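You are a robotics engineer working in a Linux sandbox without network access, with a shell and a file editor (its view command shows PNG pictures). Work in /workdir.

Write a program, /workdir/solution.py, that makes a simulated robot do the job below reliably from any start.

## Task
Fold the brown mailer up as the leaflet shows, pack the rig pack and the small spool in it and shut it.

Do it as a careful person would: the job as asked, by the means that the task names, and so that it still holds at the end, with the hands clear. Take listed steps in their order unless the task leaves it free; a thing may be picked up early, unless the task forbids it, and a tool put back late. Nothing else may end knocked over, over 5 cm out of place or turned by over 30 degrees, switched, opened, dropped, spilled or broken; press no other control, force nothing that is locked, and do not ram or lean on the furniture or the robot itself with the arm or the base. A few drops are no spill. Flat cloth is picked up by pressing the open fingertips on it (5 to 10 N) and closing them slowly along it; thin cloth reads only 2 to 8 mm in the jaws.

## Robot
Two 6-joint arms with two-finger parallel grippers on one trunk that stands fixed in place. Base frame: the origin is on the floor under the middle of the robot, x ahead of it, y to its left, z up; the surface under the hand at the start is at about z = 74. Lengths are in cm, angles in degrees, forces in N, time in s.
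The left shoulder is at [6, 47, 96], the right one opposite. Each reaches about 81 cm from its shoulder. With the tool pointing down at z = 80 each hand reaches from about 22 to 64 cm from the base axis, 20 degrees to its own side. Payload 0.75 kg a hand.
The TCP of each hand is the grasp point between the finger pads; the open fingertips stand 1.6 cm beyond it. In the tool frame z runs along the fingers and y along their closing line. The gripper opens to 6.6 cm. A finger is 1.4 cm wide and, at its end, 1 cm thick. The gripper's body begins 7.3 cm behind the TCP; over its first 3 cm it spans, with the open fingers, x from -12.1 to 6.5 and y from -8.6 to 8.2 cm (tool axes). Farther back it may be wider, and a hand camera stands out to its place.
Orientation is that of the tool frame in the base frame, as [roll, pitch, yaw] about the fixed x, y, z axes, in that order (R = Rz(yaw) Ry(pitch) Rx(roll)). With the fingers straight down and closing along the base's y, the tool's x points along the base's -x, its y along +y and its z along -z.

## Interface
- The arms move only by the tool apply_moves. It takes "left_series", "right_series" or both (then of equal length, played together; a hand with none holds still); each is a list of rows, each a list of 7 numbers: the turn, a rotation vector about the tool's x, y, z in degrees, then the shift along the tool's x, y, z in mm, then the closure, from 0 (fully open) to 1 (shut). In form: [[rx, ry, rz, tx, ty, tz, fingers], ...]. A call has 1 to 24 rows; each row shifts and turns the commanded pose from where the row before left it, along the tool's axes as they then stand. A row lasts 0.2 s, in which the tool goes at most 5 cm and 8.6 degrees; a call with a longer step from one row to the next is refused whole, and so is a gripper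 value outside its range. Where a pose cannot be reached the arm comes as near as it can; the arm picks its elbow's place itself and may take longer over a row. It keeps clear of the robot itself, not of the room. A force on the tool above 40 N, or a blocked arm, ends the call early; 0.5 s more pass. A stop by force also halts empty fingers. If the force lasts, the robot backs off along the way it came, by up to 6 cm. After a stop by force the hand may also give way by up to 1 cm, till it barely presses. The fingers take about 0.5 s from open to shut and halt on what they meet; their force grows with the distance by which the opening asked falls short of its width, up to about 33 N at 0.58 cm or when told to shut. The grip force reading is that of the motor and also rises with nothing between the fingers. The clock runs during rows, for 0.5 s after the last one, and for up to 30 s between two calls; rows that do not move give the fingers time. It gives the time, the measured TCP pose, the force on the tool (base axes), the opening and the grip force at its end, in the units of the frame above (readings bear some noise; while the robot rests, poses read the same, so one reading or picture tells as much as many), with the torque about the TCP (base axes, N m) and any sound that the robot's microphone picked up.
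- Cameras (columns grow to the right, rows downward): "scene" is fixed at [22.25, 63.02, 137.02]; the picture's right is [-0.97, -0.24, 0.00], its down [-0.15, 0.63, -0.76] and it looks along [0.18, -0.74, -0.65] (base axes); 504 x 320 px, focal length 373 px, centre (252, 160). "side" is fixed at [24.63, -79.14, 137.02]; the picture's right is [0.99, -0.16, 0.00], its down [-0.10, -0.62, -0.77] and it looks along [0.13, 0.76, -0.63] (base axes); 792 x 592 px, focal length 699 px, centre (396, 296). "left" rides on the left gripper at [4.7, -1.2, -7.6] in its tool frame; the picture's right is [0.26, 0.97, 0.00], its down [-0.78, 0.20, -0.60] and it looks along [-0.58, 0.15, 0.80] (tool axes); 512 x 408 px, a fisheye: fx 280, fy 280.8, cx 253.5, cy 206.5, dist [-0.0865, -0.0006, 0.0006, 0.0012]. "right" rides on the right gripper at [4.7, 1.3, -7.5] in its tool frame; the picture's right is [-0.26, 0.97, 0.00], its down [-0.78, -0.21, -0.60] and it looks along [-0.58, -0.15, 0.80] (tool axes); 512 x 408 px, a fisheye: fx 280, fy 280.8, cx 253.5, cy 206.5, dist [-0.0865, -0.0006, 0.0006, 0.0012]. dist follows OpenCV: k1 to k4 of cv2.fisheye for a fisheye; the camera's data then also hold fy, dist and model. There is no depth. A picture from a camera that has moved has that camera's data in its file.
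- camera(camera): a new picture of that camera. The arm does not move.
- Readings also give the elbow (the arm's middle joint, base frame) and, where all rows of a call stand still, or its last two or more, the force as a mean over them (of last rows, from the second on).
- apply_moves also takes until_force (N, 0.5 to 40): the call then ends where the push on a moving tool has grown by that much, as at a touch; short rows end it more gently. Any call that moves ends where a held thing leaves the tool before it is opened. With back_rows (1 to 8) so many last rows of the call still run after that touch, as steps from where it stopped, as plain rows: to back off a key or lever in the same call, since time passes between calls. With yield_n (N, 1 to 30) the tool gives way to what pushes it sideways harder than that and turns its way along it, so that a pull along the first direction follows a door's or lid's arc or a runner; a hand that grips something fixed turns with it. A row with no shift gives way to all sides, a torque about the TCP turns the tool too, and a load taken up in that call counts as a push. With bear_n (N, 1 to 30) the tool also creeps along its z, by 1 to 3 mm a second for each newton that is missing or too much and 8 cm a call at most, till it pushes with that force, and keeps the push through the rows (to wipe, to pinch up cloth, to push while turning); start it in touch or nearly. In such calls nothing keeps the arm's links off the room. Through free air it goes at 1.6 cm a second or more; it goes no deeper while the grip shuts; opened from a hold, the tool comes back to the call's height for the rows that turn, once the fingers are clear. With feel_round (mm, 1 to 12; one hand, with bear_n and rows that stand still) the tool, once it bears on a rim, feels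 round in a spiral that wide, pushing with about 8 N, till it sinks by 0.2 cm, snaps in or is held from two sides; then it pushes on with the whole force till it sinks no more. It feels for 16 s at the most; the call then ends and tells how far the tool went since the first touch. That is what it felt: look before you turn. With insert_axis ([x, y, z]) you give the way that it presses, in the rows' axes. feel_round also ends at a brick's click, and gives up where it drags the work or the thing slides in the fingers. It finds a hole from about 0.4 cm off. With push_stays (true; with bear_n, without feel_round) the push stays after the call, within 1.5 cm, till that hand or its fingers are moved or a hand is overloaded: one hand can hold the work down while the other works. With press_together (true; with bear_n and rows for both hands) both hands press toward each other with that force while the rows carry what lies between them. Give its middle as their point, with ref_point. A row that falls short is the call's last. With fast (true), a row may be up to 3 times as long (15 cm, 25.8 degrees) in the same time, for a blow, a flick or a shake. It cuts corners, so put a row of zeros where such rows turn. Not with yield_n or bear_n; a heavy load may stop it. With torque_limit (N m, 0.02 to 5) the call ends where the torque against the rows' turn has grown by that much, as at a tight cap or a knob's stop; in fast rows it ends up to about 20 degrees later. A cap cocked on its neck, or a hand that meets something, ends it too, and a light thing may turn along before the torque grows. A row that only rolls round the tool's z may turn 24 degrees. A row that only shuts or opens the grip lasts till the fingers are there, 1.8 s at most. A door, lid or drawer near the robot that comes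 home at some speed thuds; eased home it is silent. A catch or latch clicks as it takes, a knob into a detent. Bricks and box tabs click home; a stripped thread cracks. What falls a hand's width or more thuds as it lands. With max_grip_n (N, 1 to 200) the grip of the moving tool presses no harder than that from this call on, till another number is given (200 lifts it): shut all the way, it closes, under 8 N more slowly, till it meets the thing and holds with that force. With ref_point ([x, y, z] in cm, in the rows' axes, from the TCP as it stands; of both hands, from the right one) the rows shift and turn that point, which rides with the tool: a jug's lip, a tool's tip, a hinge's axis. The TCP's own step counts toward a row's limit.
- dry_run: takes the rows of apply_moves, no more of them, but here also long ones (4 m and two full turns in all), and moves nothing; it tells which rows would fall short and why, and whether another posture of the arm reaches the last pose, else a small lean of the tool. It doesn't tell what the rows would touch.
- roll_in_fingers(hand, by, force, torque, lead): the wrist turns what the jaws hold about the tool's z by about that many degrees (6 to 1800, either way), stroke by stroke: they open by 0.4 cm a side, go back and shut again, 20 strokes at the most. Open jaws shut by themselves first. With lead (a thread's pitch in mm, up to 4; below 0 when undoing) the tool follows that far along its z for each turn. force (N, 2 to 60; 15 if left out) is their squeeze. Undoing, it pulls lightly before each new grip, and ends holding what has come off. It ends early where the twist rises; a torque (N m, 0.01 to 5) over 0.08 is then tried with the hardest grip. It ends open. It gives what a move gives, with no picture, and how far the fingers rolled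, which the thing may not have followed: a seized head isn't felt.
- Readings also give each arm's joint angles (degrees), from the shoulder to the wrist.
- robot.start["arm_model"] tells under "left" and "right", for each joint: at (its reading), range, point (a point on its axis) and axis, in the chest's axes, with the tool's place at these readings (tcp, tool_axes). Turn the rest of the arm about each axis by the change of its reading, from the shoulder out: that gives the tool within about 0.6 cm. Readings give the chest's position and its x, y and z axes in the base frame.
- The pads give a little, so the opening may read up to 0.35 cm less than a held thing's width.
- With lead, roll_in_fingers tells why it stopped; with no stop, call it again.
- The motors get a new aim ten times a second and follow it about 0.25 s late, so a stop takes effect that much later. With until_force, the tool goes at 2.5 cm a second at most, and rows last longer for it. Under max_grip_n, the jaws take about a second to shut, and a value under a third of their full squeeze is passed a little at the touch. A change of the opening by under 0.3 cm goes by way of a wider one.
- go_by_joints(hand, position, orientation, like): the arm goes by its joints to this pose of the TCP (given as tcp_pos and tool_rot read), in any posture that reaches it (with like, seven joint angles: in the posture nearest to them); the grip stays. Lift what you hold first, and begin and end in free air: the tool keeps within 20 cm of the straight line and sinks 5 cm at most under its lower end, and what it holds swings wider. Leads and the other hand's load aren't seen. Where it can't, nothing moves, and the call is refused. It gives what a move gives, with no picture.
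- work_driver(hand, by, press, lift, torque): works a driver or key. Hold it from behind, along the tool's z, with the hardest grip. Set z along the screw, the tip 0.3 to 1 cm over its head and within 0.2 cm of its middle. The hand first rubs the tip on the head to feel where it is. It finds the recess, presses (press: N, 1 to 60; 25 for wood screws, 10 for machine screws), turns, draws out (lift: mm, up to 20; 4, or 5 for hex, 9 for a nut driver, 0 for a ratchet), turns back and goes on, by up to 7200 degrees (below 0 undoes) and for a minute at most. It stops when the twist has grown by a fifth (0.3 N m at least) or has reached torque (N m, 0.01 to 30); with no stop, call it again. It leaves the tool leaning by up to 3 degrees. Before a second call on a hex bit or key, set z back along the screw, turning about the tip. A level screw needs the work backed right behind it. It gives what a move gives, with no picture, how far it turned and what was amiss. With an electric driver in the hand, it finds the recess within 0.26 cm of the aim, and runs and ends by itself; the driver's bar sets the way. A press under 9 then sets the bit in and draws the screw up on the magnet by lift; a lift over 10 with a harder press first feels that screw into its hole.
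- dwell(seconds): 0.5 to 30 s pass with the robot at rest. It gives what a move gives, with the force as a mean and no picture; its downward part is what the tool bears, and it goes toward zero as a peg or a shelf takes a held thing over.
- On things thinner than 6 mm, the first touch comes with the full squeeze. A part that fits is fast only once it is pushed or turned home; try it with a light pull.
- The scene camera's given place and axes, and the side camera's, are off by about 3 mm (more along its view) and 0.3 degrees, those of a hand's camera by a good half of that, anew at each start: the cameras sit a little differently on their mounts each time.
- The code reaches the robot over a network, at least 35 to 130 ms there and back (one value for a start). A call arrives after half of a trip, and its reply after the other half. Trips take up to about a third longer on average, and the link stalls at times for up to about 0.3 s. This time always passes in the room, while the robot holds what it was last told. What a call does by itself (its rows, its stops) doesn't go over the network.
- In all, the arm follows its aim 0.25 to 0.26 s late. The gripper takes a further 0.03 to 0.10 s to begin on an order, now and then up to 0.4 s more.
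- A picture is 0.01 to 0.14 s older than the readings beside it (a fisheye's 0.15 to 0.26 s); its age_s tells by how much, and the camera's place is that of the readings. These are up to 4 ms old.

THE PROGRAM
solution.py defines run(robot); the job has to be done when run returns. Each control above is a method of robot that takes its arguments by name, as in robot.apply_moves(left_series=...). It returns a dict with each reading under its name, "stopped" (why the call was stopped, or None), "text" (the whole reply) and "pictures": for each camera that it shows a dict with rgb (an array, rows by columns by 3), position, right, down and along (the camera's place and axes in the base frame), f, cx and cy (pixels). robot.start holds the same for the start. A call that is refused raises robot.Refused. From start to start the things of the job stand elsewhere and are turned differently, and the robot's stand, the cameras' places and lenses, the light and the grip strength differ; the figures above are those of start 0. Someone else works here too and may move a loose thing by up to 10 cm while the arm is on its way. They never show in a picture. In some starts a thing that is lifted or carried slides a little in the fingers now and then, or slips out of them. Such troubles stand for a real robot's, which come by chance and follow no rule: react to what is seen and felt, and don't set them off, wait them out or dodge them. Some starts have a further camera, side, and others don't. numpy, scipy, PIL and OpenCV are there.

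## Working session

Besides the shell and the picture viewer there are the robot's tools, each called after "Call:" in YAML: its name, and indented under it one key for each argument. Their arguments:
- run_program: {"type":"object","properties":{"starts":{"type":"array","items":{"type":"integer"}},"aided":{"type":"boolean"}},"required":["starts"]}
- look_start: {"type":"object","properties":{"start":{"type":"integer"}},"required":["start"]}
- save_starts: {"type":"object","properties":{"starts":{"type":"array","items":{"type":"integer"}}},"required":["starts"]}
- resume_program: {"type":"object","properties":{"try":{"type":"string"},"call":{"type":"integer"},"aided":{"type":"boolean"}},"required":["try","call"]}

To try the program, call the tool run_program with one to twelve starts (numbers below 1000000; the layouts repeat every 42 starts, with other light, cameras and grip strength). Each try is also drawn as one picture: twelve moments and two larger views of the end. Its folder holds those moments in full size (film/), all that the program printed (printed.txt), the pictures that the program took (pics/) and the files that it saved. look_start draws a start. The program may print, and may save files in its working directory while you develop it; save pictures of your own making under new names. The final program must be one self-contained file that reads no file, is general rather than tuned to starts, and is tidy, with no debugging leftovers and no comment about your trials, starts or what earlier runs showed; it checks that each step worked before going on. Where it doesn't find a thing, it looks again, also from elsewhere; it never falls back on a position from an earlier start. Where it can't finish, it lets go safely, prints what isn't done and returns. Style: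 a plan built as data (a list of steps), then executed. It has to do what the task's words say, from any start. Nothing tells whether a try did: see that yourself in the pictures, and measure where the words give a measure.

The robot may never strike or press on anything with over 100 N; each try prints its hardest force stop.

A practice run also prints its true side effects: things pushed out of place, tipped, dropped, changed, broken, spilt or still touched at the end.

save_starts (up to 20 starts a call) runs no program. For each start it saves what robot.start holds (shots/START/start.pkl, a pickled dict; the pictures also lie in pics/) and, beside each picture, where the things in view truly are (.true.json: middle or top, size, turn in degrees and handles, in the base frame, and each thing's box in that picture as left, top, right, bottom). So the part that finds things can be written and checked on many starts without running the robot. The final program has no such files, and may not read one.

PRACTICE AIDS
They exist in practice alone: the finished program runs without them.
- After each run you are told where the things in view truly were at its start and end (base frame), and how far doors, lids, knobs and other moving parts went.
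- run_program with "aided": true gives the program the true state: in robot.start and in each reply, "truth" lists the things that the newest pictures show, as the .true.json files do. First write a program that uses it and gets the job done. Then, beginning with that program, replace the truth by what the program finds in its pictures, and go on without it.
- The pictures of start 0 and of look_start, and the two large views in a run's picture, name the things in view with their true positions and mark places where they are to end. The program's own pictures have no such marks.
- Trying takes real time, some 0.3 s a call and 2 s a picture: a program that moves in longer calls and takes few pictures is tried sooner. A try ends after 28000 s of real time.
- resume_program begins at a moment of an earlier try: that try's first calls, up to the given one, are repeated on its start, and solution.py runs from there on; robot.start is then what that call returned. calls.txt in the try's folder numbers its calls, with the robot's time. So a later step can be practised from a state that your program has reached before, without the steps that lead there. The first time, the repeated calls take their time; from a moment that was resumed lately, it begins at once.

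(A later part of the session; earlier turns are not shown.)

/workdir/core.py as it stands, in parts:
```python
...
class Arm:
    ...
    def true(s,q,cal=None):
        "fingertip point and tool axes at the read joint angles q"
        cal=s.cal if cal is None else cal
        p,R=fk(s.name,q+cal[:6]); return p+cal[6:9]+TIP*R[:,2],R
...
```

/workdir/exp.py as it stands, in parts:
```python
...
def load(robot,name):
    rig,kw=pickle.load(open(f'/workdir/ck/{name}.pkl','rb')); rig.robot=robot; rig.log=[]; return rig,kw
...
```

```bash
cd /workdir; cat exp.py fake.py solution.py tools/common.py last.sh
```

```text
from core import *
import os
class Box:
    def __init__(s,pose): s.pose=np.array(pose,float)
    @property
    def R(s): return turn(EZ*s.pose[2])
    def at(s,x,y,z): return s.R@[x,y,z]+[s.pose[0],s.pose[1],TABLE]
    def local(s,p): return s.R.T@(p-[s.pose[0],s.pose[1],TABLE])
    def tool(s,az,tilt,spin):
        "hand leaning by tilt toward the mailer-frame azimuth az; spin = azimuth of tool y before the lean"
        R0=frame(-EZ,[cosd(spin),sind(spin),0])
        return s.R@turn(np.array([-sind(az),cosd(az),0])*tilt)@R0
def truth(rig):
    return {t['name']:t for t in rig.r.get('truth') or []}
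def boxtruth(rig):
    m=truth(rig)['brown mailer']; return Box([*m['centre'][:2],m['yaw']])
def show(rig,a,box,tag=''):
    T=truth(rig); m=T.get('brown mailer')
    ang={''.join(w[0] for w in n[13:].split()):t['now'] for n,t in T.items() if 'now' in t and abs(t['now'])>0.9}
    print(tag,a.name[0],'want',box.local(a.goal[0]),'is',box.local(a.now[0]),'F',(box.R.T@rig.r[a.name+'_ft_force']).round(0),ang,(box.local(np.array(m['centre'])).round(1),round(m['yaw']-box.pose[2]),m['tilt']) if m else '')
def save(rig,name,**kw):
    pickle.dump((rig,kw),open(f'/workdir/ck/{name}.pkl','wb')); print('CHECKPOINT',name,'call',rig.calls)
def load(robot,name):
    rig,kw=pickle.load(open(f'/workdir/ck/{name}.pkl','rb')); rig.robot=robot; rig.log=[]; return rig,kw
def survey(rig,box):
    for a,o,sg in ((rig.L,rig.R,1),(rig.R,rig.L,-1)):
        az=180 if sg>0 else 0; shots=[]
        rig.jump(o,[32,-sg*38,100],frame(-EZ,EY))
        for k,(x,y,z,daz,tilt,spin) in enumerate([(9,-4,16,0,15,180),(8,-4,9,0,40,180),(5,-6,14,50,30,150),(12,-2,11,-40,30,210),(10,-5,12,20,25,230),(12,-3,15,0,35,130)]):
            p,R=box.at(-sg*x,y,z),box.tool(az+sg*daz,tilt,spin)
            if k==0: rig.jump(a,p,R)
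            else: rig.go(a,(p,R,0),free=True); show(rig,a,box)
            pic=rig.pic(a.name); c,n,cov=fit_flat(rig.camera_of(pic),box.pose,a.now[0]); shots.append((pic,c,cov))
            e=calibrate(rig,a,shots); print(n,e[-1])
        print(a.cal,'\n',e,'\n',a.edge)
def angs(rig):
    return {''.join(w[0] for w in n[13:].split()):t['now'] for n,t in truth(rig).items() if 'now' in t}
def resume(robot,name='s1',rise=2):
    "calibration from a checkpoint, commanded poses resynchronised"
    old,kw=pickle.load(open(f'/workdir/ck/{name}.pkl','rb')); rig=Rig(robot)
    for h,a in rig.arms.items():
        a.cal=old.arms[h].cal; a.grip=float(np.clip(1-robot.start[h+'_grip_width']/6.6,0,1))
    rig.take(dict(robot.start,stopped=None,text='time')); rig.calls=0
    for a in rig.arms.values():
        p,R=a.now; rig.jump(a,p+rise*EZ,R)
    return rig
G=lambda w:float(np.clip(1-w/6.6,0,1))
def straddle(rig,a,box,hinge,az,reach,top,spin,rep,press=22,grip=11,rate=5.,c=.45):
    "hinge: point (X,Y); az: inward direction; reach: horizontal distance hinge-edge"
    n=box.R@[cosd(az),sind(az),0]; H=box.at(*hinge,0)
    def pose(th,w):
        Rt=box.tool(az,th,spin); u=n*cosd(th)-EZ*sind(th)
        if th>=0: return H+(c+.85)*n+.3*EZ-(w/2+.85)*u,Rt
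        return H+c*n+max(.3,(w+.85)*sind(-th))*EZ-w/2*u,Rt
    def way(th,w,F,g,up=0,**k):
        p,Rt=pose(th,w); return dict(p=p+up*EZ,R=Rt,push=-F*EZ,grip=g,**k)
    w0=min(6.6,reach+c+.8)
    rig.go(a,way(-3,w0,0,G(w0),max(1.5,6.3-reach)),way(-3,w0,0,G(w0),.6),way(-2.5,w0,press,G(w0),rows=3)); rep('flat')
    w=reach+.15; g=G(w-1.1)
    rig.go(a,way(-2.5,w,press,g,rows=2),max_grip_n=grip); rep('squeeze')
    w=rig.r[a.name+'_grip_width']
    rig.go(a,*[way(th,w-.012*th,press,g) for th in np.arange(1,top+1,rate)]); rep('up')
    w-=.012*top
    rig.go(a,way(top,w,0,g,.3,rows=2),way(top-5,w,0,0,1),way(0,6.6,0,0,1.5)); rep('open')
NAMES={'fw':'front','bw':'back','l':'lid','tf':'tuck','lfe':'fearL','rfe':'fearR','lbe':'bearL','rbe':'bearR','llw':'wingL','rlw':'wingR','low':'outerL','row':'outerR','lwt':'topL','rwt':'topR','liw':'innerL','riw':'innerR'}
class Seen:
    "newest true values"
    def __init__(s,rig): s.rig=rig; s.A={}; s.box=None
    def update(s):
        for k,v in angs(s.rig).items(): s.A[NAMES.get(k,k)]=v
        m=truth(s.rig).get('brown mailer')
        if m: s.box=Box([*m['centre'][:2],m['yaw']]); s.tilt=m['tilt']
        return s
    def look(s,*cams):
        for c in cams or ('side',): s.rig.pic(c); s.update()
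        return s.box
    def rep(s,tag,a=None):
        s.update(); a=a or s.rig.L; b=s.box; r=s.rig.r
        print(tag,'%.0f'%r['time'],b.R.T@(a.now[0]-a.goal[0]),'w',r[a.name+'_grip_width'],r[a.name+'_finger_force'],(b.R.T@r[a.name+'_ft_force']).round(0),' '.join(f'{k}={v:.0f}' for k,v in s.A.items() if abs(v)>1.5),b.pose,s.tilt or '')
def pinch_pose(box,panel,angles,at,az,sign=1,off=0):
    "tool lying in the panel's plane, coming from the flat azimuth az"
    R,t=place(panel,angles); d=R@[cosd(az),sind(az),0]
    return box.at(*(R@[*at,off]+t)),box.R@frame(-d,sign*R[:,2])
def straddle2(rig,a,box,hinge,az,length,phi,top,spin,rep,press=22,grip=11,c=.5,end=90,back=15):
    "lift by the edge, then turn back while squeezing"
    n=box.R@[cosd(az),sind(az),0]; H=box.at(*hinge,0); reach=length*cosd(phi)
    def pose(th,w):
        Rt=box.tool(az,th,spin); u=n*cosd(th)-EZ*sind(th)
        if th>=0: return H+(c+.85)*n+.3*EZ-(w/2+.85)*u,Rt
        return H+c*n+max(.3,(w+.85)*sind(-th))*EZ-w/2*u,Rt
    def way(th,w,F,g,up=0,**k):
        p,Rt=pose(th,w); return dict(p=p+up*EZ,R=Rt,push=-F*EZ,grip=g,**k)
    w0=min(6.6,reach+c+.8)
    rig.go(a,way(-3,w0,0,G(w0),max(1.5,6.3-reach)),way(-3,w0,0,G(w0),.6),way(-2.5,w0,press,G(w0),rows=3),max_grip_n=200); rep('flat')
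    w=reach+c-.3; g=G(w-1.1)
    rig.go(a,way(-2.5,w,press,g,rows=2),max_grip_n=grip); rep('squeeze')
    w=rig.r[a.name+'_grip_width']
    rig.go(a,*[way(th,w-.012*th,press,g) for th in np.arange(1,top+1,5.)]); rep('up')
    W=lambda th,f:(c+.85)*cosd(th)-.85+length*cosd(f-th)
    f0=phi+top+12
    for lo,hi in((0,.5),(.5,1)):
        ws=[]
        for k in np.linspace(lo,hi,6)[1:]:
            th=top+(back-top)*min(1,k*1.3); w=W(th,f0+(end-f0)*k); ws.append(way(th,w,press,G(w-.9)))
        rig.go(a,*ws); rep('back')
    rig.take(rig.robot.dwell(seconds=2))
    rig.go(a,way(back,w,0,G(w-.9),.3,rows=2),way(5,w,0,G(5),.8),way(0,5,0,G(5),1.5),way(0,5,0,G(5),6),max_grip_n=200); rep('open')
"kinematic stand-in for quick offline checks of reach and room"
from job import *
import pickle,job
class FakeRig(Rig):
    def take(s,r): pass
    def play(s,paths,free=False,**kw):
        for a,p in paths.items():
            a.want,a.grip,a.push=p[-1]; a.q=a.want.copy(); s.r[a.name+'_grip_width']=max(.2,6.6*(1-a.grip)+(1.1 if kw.get('max_grip_n')==11 else 0)); s.rows=getattr(s,'rows',0)+len(p)
        s.r['stopped']=None; return s.r
    def jumpq(s,a,q): a.want=q; a.q=q.copy(); print('   jump',a.name,q.round())
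class Rb:
    start=pickle.load(open('/workdir/shots/0/start.pkl','rb'))
    def dwell(s,**k): pass
class FakeJob(Job):
    def look(s,*c): return s.box
    def rep(s,*a): pass
    def note(s,*a): pass
def make(pose,**angles):
    j=FakeJob(FakeRig(Rb())); j.R.want=j.R.q=ik('right',np.array([32,-38,100.]),frame(-EZ,EY)); j.L.want=j.L.q=ik('left',np.array([36,28,102.]),frame(-EZ,EY)); j.box=Box(pose,angles); return j
import sys; sys.path.insert(0,'/workdir')
from job import *
def run(robot):
    j=resume(robot); j.box=j.box.folded(fearL=90,bearL=90,bearR=90,fearR=90,innerL=90,innerR=90,topL=90,topR=90,outerL=90,outerR=90,wingL=90,wingR=90)
    a=j.L; box=j.box; print(box.pose,box.angles)
    options={}
    for spin in(0,90,180,270):
        R=box.tool(0,0,spin); options[spin]=[way(box.at(0,-3.3,12),R,1),way(box.at(0,-3.3,8.5)),way(box.at(0,-3.3,6.2))]
    R=options[j.start(a,options,('lid','tuck'))][0]['R']
    for z,f in((8.5,0),(7.5,0),(7,0),(6.6,0),(6.2,0),(6.1,10),(6.1,20),(6.1,28)):
        j.go(a,way(box.at(0,-3.3,z),R,1,push=-f*EZ,rows=2)); j.rep(f'z {z} {f}')
    j.go(a,way(box.at(0,-3.3,6.5),push=0*EZ,rows=2),way(box.at(0,-3.3,12))); j.wait(3); j.look(); j.rep('left'); j.wait(10); j.look(); j.rep('later'); j.park(j.R); j.park(a); j.look()
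import json,glob,pickle,numpy as np,cv2
def load(s):
    d=pickle.load(open(f'/workdir/shots/{s}/start.pkl','rb'))
    T={}
    for f in glob.glob(f'/workdir/shots/{s}/pics/*.true.json'):
        for t in json.load(open(f))['things']: T[t['name']]=t
    return d,T
def project(c,P):
    R=np.array([c['right'],c['down'],c['along']]); q=(np.asarray(P)-np.array(c['position']))@R.T
    if c.get('model')=='fisheye':
        r=np.hypot(q[...,0],q[...,1])+1e-9; th=np.arctan2(r,q[...,2]); k=c['dist']; t2=th*th
        d=th*(1+t2*(k[0]+t2*(k[1]+t2*(k[2]+t2*k[3]))))/r
        return np.stack([c['cx']+c['f']*d*q[...,0],c['cy']+c['fy']*d*q[...,1]],-1)
    return np.stack([c['cx']+c['f']*q[...,0]/q[...,2],c['cy']+c['f']*q[...,1]/q[...,2]],-1)
def loadpic(path):
    c=json.load(open(path[:-4]+'.json')); c['rgb']=cv2.imread(path)[...,::-1].copy()
    for k in ('position','right','down','along'): c[k]=np.array(c[k])
    return c
#!/bin/bash
d=$(ls -d /workdir/runs/* | tail -1); echo $d; grep -v '^\.\.\.\.' $d/printed.txt | cut -c1-${1:-220}
```

```bash
cd /workdir; grep -n "def gaps" -A16 geo.py; grep -n "def worst" -A3 geo.py; grep -n "def hand_points" -A4 geo.py; grep -n "def drop" -A2 geo.py; python3 -c "
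import json
d=json.load(open('shots/13/pics/000_scene.true.json'))
for t in d['things']:
    if 'mailer' not in t['name'] or t['name']=='brown mailer': print(t)
print([t['name'] for t in d['things'] if 'mailer' in t['name']][:3], [t for t in d['things'] if 'mailer' in t['name']][2])
"; cat /tmp/v1.py | head -30
```

```text
42:    def gaps(s,points,ignore=()):
43-        out={}
44-        for name,(n,d) in SIDES.items():
45-            if name not in ignore:
46-                R,t=s.panel(name); q=(points-t)@R
47-                out[name]=np.hypot(np.maximum((q[:,:2]@n.T-d).max(1),0),np.maximum(abs(q[:,2])-.15,0)).min()
48-        return out
49-    def pinch(s,panel,at,az,sign=1):
50-        "tool lying in the panel's plane, coming from the flat azimuth az"
51-        R,t=s.panel(panel); return R@[*at,0]+t,frame(-R@[cosd(az),sind(az),0],sign*R[:,2])
52:def gaps(box,p,R,grip,skip=-1,ignore=(),foot=99):
53-    P=hand_points(p,R,grip,skip); out=box.gaps(P,ignore)
54-    out['table']=(hand_points(p,R,grip) if skip<2 else P)[:,2].min()-TABLE; out['robot']=np.maximum(P[:,0]-18.5,P[:,2]-84).min(); out['leaflet']=(foot+.25*(P[:,2]-TABLE)-P[:,0]).min()
55-    return out
56-def worst(G):
57-    k=min(G,key=G.get); return round(float(G[k]),1),k
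58-def joints(h,poses,flip=False):
59-    q=None; out=[]
60-    for p,R in poses:
61-        n=ik(h,p-TIP*R[:,2],R,q)
62-        if n is None: return None
63-        if q is None and flip: n=flipped(n)
64-        if q is not None: n=q+wrap(n-q)
65-        q=n; out.append(q)
66-    return np.array(out)
67-def margin(Q): return -99 if Q is None else min((Q-LO).min(),(HI-Q).min(),Q[:,2].min()-18)
56:def worst(G):
57-    k=min(G,key=G.get); return round(float(G[k]),1),k
58-def joints(h,poses,flip=False):
59-    q=None; out=[]
27:def hand_points(p,R,grip,skip=-1):
28-    f=FINGER[FINGER[:,2]<-skip]+[0,3.3*(1-grip),0]
29-    return np.vstack([BODY,f,f*[1,-1,1]])@R.T+p
30-class Box:
31-    def __init__(s,pose,angles=None):
{'name': 'brown mailer', 'centre': [37.4, 14.4, 74.1], 'size': [17.6, 10.3, 0.3], 'yaw': -76.0, 'tilt': 0, 'foot_top_z': [74.0, 74.3], 'box': [197, 158, 271, 226]}
{'name': 'rig pack', 'centre': [43.8, -16.5, 75.7], 'size': [5.0, 6.5, 1.7], 'yaw': -98.0, 'tilt': 0, 'foot_top_z': [74.9, 76.6], 'box': [262, 93, 293, 114]}
{'name': 'small spool', 'centre': [34.6, -15.1, 75.7], 'size': [5.4, 5.4, 1.7], 'yaw': -98.0, 'tilt': 0, 'foot_top_z': [74.9, 76.6], 'box': [297, 107, 318, 125]}
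{'name': 'order board', 'centre': [39.3, -15.8, 74.4], 'size': [10.0, 20.0, 0.9], 'yaw': -98.0, 'tilt': 0, 'foot_top_z': [74.0, 74.9], 'box': [249, 91, 318, 139]}
{'name': 'yellow beaded hook', 'centre': [27.7, -35.8, 75.6], 'size': [6.7, 3.3, 1.4], 'yaw': -82.0, 'tilt': 0, 'foot_top_z': [74.9, 76.3]}
['brown mailer', 'brown mailer inside', 'brown mailer right inner wall'] {'name': 'brown mailer right inner wall', 'centre': [41.8, -3.2, 74.1], 'handles': [[42.3, -5.2, 74.1]], 'moves': 'turns', 'axis': [-0.97, -0.25, 0.0], 'pivot': [41.1, -0.5, 74.1], 'now': -0.0, 'shut_open': [90.0, 0.0], 'box': [236, 127, 280, 148]}
import sys,time; sys.path.insert(0,'/workdir/tools'); sys.path.insert(0,'/workdir')
from common import load
from mailer import *
np.set_printoptions(precision=2,suppress=True,linewidth=170)
class Rb: pass
for s in map(int,sys.argv[2:]):
    d,T=load(s); rb=Rb(); rb.start=d
    if sys.argv[1]=='n': d['pictures'].pop('side')
    rig=Rig(rb); e=Eyes(rig); t=time.time(); V=[e.view(n,p) for n,p in d['pictures'].items()]
    f=e.find_blank(V); m=T['brown mailer']; err=f.box.pose-[*m['centre'][:2],m['yaw']]; err[2]=wrap(err[2])
    print(s,err,f.good,round(f.score),f.right,f.wrong,'%.1fs'%(time.time()-t))
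```

View /workdir/start0/pics/000_side.png

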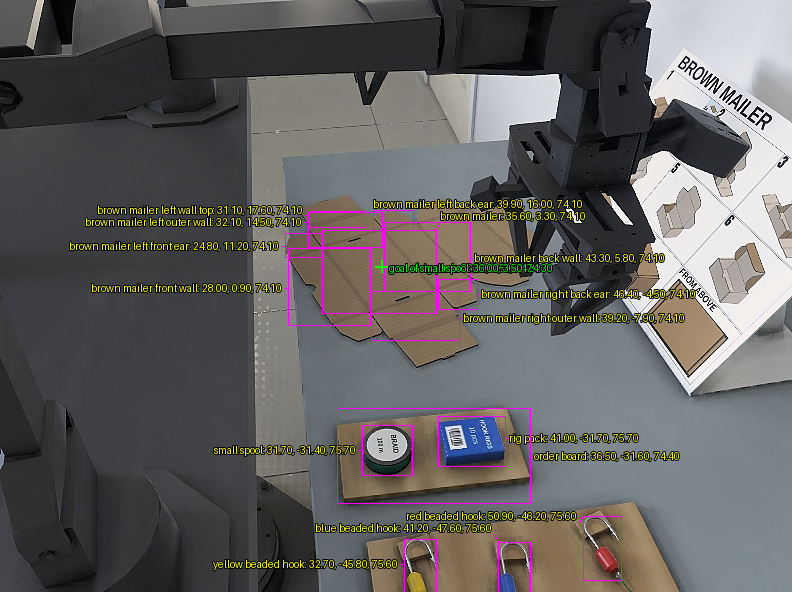

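```bash
cd /workdir; ls runs | tail -22 | tr '\n' ' '; ls runs/065*; for r in 058 059 061 067; do echo "== $r"; grep -h "choice" runs/${r}_*/printed.txt | head -14 | tr '\n' ';' | cut -c1-900; echo; done
```

```text
051_start0 052_start0 053_start0 054_start0 055_start0 056_start13 057_start13 058_start13 059_start13 060_start13 061_start13 062_start13 063_start13 064_start13 065_start13 066_start13 067_start13 068_start13 069_start13 070_start13 071_start13 072_start13 calls.txt
film
film.png
pics
printed.txt
solution.py
== 058
  choice (3, 0, 41, 0) False (np.float64(2.3), 'joints');  choice (3, 0, 41, 0) False (np.float64(2.1), 'joints');  choice (3, 0, 41, 0) False (np.float64(2.1), 'joints');  choice (3, 0, 41, 0) False (np.float64(2.0), 'joints');  choice (3, 0, 41, 0) False (np.float64(1.5), 'joints');  choice (15, 90) False (1.8, 'arm');  choice 60 False (2.7, 'arm');  choice (58, -10.9, 22, 1) False (np.float64(-6.2), 'joints');

== 059
  choice (180, -1) False (0.7, 'table');  choice (58, -10.9, 22, -1) True (0.5, 'table');  choice (30, 1) True (1.9, 'table');

== 061
  choice (-0.4, 180, 8) False (1.9, 'lid');

== 067
  choice (-0.4, 180, 14) False (1.5, 'front');  choice (34, -1) False (np.float64(2.6), 'joints');  choice (0, 50, 270) False (1.7, 'lid');  choice (180, 55, 270) False (3.1, 'lid');  choice (115, 1) True (np.float64(2.4), 'joints');  choice (-20, 65, 90) False (1.8, 'lid');  choice (-2.5, 90) False (3.0, 'robot');
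```

```bash
cd /workdir; for r in 056 057 058 059 060 061 062 064 065 067 068 071; do echo "== $r"; tail -n +3 runs/${r}_*/solution.py | cut -c1-330; done | cut -c1-330 | head -120
```

```text
== 056
def run(robot):
    rig=Rig(robot); j=Job(rig); j.foot=62; j.look(); j.shown=dict(j.box.angles)
    import io,contextlib
    with contextlib.redirect_stdout(io.StringIO()): exp.survey(rig,j.box)
    exp.save(rig,'s13'); print(rig.L.cal,rig.R.cal)
    try:
        j.look(); j.park(j.R)
        j.ratchet('bearL',(7.6,),44,(0,15)); j.ratchet('front',(5.5,0,-5.5),33); print('CALL',j.rig.calls); j.crease(); print('CALL',j.rig.calls)
        j.back((35,17,-106)); print('CALL',j.rig.calls)
        j.hold_back(); j.recline(); j.ear('bearL'); j.ear('fearL'); j.nudge(); print('CALL',j.rig.calls); j.side('L')
    except Stuck as e: print('STUCK',e); j.look()
== 057
def run(robot):
    j=resume(robot); j.foot=62
    try:
        j.ratchet('front',(5.5,3,-3,-5.5),33); print('CALL',j.rig.calls); j.crease(); print('CALL',j.rig.calls)
        j.back((35,17,-106)); print('CALL',j.rig.calls)
        j.hold_back(); j.recline(); j.ear('bearL'); j.ear('fearL'); j.nudge(); print('CALL',j.rig.calls); j.side('L')
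    except Stuck as e: print('STUCK',e); j.look()
== 058
def run(robot):
    j=resume(robot); j.foot=62
    try:
        j.ratchet('front',(5.5,3,-3,-5.5),33); print('CALL',j.rig.calls); j.crease(); print('CALL',j.rig.calls)
        j.back((35,17,-106)); print('CALL',j.rig.calls)
        j.hold_back(); j.recline(); j.ear('bearL'); j.ear('fearL'); j.nudge(); print('CALL',j.rig.calls); j.side('L')
    except Stuck as e: print('STUCK',e); j.look()
== 059
def run(robot):
    j=resume(robot); j.foot=62
    try:
        j.carry((37,19,-80))
        j.back((35,17,-106)); print('CALL',j.rig.calls)
        j.hold_back(); j.recline(); j.ear('bearL'); j.ear('fearL'); j.nudge(); print('CALL',j.rig.calls); j.side('L')
    except Stuck as e: print('STUCK',e); j.look()
== 060
def run(robot):
    j=resume(robot); j.foot=62
    try:
        j.hold_back(); j.recline(); j.ear('bearL'); j.ear('fearL'); j.nudge(); print('CALL',j.rig.calls); j.side('L')
    except Stuck as e: print('STUCK',e); j.look()
== 061
def run(robot):
    j=resume_held(robot); j.foot=62
    try:
        j.side('L')
    except Stuck as e: print('STUCK',e); j.look()
== 062
def run(robot):
    j=resume_held(robot); j.foot=62; a=j.L; box=j.box
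    try:
        R=box.tool(180,0,180,8); p=box.at(-8.45,-.5,6.15)
        j.go(a,way(p+2*EZ,R,1),way(p+.5*EZ,R,1))
        for F in (8,16,24,30):
            r=j.go(a,way(p,R,1,push=-F*EZ,rows=3),dict(rows=3)); j.rep(f'press {F}')
        print(r['text'][:60],[k for k in r if not k.startswith(('left','right'))])
        j.go(a,way(p+.3*EZ,push=0*EZ,rows=2),way(p+5*EZ)); j.look(); j.rep('left')
        j.let_go(); j.look(); j.rep('free')
    except Stuck as e: print('STUCK',e); j.look()
== 064
def run(robot):
    j=resume(robot); j.foot=62; j.rig.calls+=269
    j.box=j.box.folded(front=86,back=89,lid=-38,wingR=15,fearL=90,bearL=90,outerL=90,topL=90,innerL=90); j.note()
    try:
        j.park(j.R); j.take_wall(); j.shift(j.box.folded(tip=10),Box((32,13,-90),j.box.angles).folded(tip=10)); print(j.z)
        j.ear('bearR'); j.ear('fearR'); mark(j,'ears2'); j.second((31,11,-90))
        j.go(j.L,dict(grip=G(3),rows=3)); j.go(j.L,way(j.L.goal[0]+8*EZ)); j.park(j.R); j.look(); j.rep('done'); mark(j,'sides')
    except Stuck as e: print('STUCK',e); j.look()
== 065
def run(robot):
    j=restore(robot,'ears2')
    try:
        j.second((31,11,-90))
        j.park(j.R); j.look(); j.rep('done'); mark(j,'sides')
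    except Stuck as e: print('STUCK',e); j.look()
== 067
def run(robot):
    j=restore(robot,'ears2')
    try:
        j.second((31,11,-90)); mark(j,'box')
        if j.box.angles['topR']<80: return
        j.hold_lid(); j.wing('L'); j.tuck(); j.hold_tuck(); j.let_go(); j.wing('R'); j.go(j.L,dict(push=0*EZ,rows=2)); j.release(j.L); j.park(j.R); j.look(); j.rep('flaps'); mark(j,'flaps'); j.shut()
    except Stuck as e: print('STUCK',e); j.look()
== 068
def run(robot):
    j=restore(robot,'box')
    try:
        j.look(); j.rep('check')
        if j.box.angles['topR']<80: return
        j.hold_lid(); j.wing('L'); j.tuck(); j.hold_tuck(); j.let_go(); j.wing('R',176); j.go(j.L,dict(push=0*EZ,rows=2)); j.release(j.L); j.park(j.R); j.look(); j.rep('flaps'); mark(j,'flaps'); j.shut()
    except Stuck as e: print('STUCK',e); j.look()
== 071
def run(robot):
    j=restore(robot,'flaps')
    try:
        j.look(); j.shown={}; j.rep('check'); j.prop(); j.shut()
    except Stuck as e: print('STUCK',e); j.look()
```

```bash
cd /workdir; cut -c1-170 runs/060_*/printed.txt | grep -v '^\.\.\.\.' | head -34; echo; cut -c1-170 runs/061_*/printed.txt | grep -v '^\.\.\.\.'| head -16
```

```text
  choice (30, 1) True (1.9, 'table')
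fork 229 [-0.  -0.2  0.2] w3.3/0 [ 3 -1  1]  [  35.    17.4 -109. ] 
shut 231 [-0.1 -0.1  0.1] w0.3/21 [ 2 -1  2]  [  34.9   17.4 -109. ] 
hold 233 [-0.1  0.1  0.1] w0.3/22 [-5  2 12] back=90 fearR=-13 [  35.2   17.3 -109. ] 
  choice (270, 210) False (6.0, 'arm')
over 249 [ 0.1 -0.1  0.1] w0.0/17 [-1 -5  1] back=88 lid=-66 tuck=-3 wingR=32 [  35.5   17.3 -112. ] 
left 251 [ 0.1 -0.1 -0.1] w0.0/16 [ 0  0 -2] lid=-44 wingR=24 [  35.3   17.3 -110. ] 
  choice ((215, 25), 330) False (2.2, 'table')
over 278 [-0.1  0.1 -0. ] w0.0/16 [ 0 -4  0] bearL=157 back=90 lid=-42 [  35.1   17.2 -109. ] 
left 281 [ 0.1  0.3 -0.1] w0.0/16 [ 1  3 -2] bearL=90 [  35.1   17.2 -109. ] 
  choice ((180, 15), 300) False (2.2, 'front')
over 301 [-0.   0.   0.2] w0.0/16 [ 0  3 -1] fearL=141 front=77 [  35.    17.2 -109. ] 
left 304 [ 0.   0.1 -0.1] w0.0/16 [ 0  0 -2] fearL=81 [  35.    17.2 -109. ] 
  choice 240 False (1.9, 'robot')
over 312 [-0.2 -0.1 -0. ] w0.0/16 [-3 -6  4] front=93 [  35.1   17.2 -109. ] 
left 314 [ 0.2 -0.1 -0.2] w0.0/16 [ 0  1 -1] front=88 tuck=-1 [  35.1   17.2 -109. ] 
CALL 59
  choice (-0.4, 180, 8) False (1.9, 'wingL')
raised 324 [ 0.  -0.  -0.2] w0.2/21 [-3  1 -3] back=86 outerR=3 [  35.    17.5 -109. ] TILT 6
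75.5
lowered 327 [0.  0.  0.1] w0.2/21 [-1 -1 13] innerL=4 topL=4 outerL=8 back=90 lid=-40 outerR=1 [  35.    17.2 -109. ] 
side 19 331 [-0.1  0.1  0.2] w5.6/0 [-1  2  3] innerL=12 topL=73 outerL=90 fearL=90 front=84 wingR=22 [  34.9   17.2 -109. ] 
side 27 333 [0.1 0.3 0.2] w4.1/1 [ 0 -2  3] innerL=35 topL=95 outerL=88 [  35.    17.2 -109. ] 
side 99 336 [0.6 0.3 0.6] w2.1/20 [ 4 -5 22] innerL=63 outerL=90 [  35.    17.2 -109. ] 
squeeze 338 [0.6 0.3 0.6] w2.1/20 [ 4 -3 18]  [  35.    17.2 -109. ] 
down 340 [0.6 0.3 1.3] w2.1/20 [  1 -11  32]  [  35.    17.2 -109. ] 
open 342 [0.3 0.2 0.4] w3.1/2 [4 0 6] topL=98 [  35.1   17.2 -110. ] 
left 343 [-0.2  0.1 -0.1] w3.0/0 [-1  0 -2] innerL=35 topL=56 outerL=51 fearL=83 [  35.1   17.3 -110. ] 

resumed 317 [-0.3 -0.6 -1.2] w0.0/17 [ 0  0 -3] wingR=23 back=90 lid=-40 front=88 fearR=-13 fearL=81 bearL=89 [  35.1   17.2 -109. ] 
  choice (-0.4, 180, 8) False (1.9, 'lid')
raised 326 [ 0.1  0.  -0.2] w0.3/22 [-4  1 -2] outerR=3 back=86 [  35.2   17.3 -109. ] TILT 6
lowered 328 [0.1 0.  0. ] w0.3/21 [-3  0 12] outerR=1 back=90 innerL=4 topL=5 outerL=9 [  35.1   17.1 -109. ] 
side 19 333 [-0.   0.2  0.1] w5.5/0 [-1  1  4] front=84 fearL=90 innerL=12 topL=72 outerL=90 [  35.    17.1 -109. ] 
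side 27 335 [0.2 0.3 0.2] w4.0/0 [ 0 -3  4] innerL=36 topL=94 outerL=88 [  35.    17.1 -109. ] 
low 336 [0.1 0.1 0.3] w3.8/0 [-1 -3  6] innerL=54 [  35.    17.1 -109. ] 
squeeze 338 [-0.8  0.2  0.1] w0.9/21 [-8  2  1] front=86 innerL=110 topL=70 outerL=90 [  35.   17. -109.] 
tilt 6 339 [0.5 0.1 0.1] w1.3/21 [ 7  5 -2] innerL=108 topL=67 [  35.   17. -109.] 
tilt 12 341 [0.5 0.1 0.2] w1.8/21 [6 1 4] innerL=105 topL=65 [  35.    17.1 -109. ] 
tilt 0 342 [-0.2  0.1  0.1] w0.9/21 [-3 -3  2] innerL=110 topL=70 [  35.    17.1 -109. ] 
tilt -6 344 [0.  0.2 0.1] w1.3/22 [-4 -5  5] innerL=101 topL=79 [  35.    17.1 -109. ] 
tilt 0 346 [0.1 0.1 0.1] w0.9/21 [ 0  2 -2] innerL=104 topL=76 [  35.    17.1 -109. ] 
tilt 8 347 [0.5 0.1 0.1] w1.5/21 [ 7  5 -4] lid=-39 innerL=105 topL=74 [  34.9   17.2 -109. ] 
tilt 0 349 [-0.1  0.1  0.1] w0.9/21 [-2 -4  3] innerL=101 topL=79 [  34.9   17.2 -109. ] 
down 351 [-0.1  0.1  0.3] w0.9/21 [-1 -2 13]  [  34.9   17.2 -109. ] 
```

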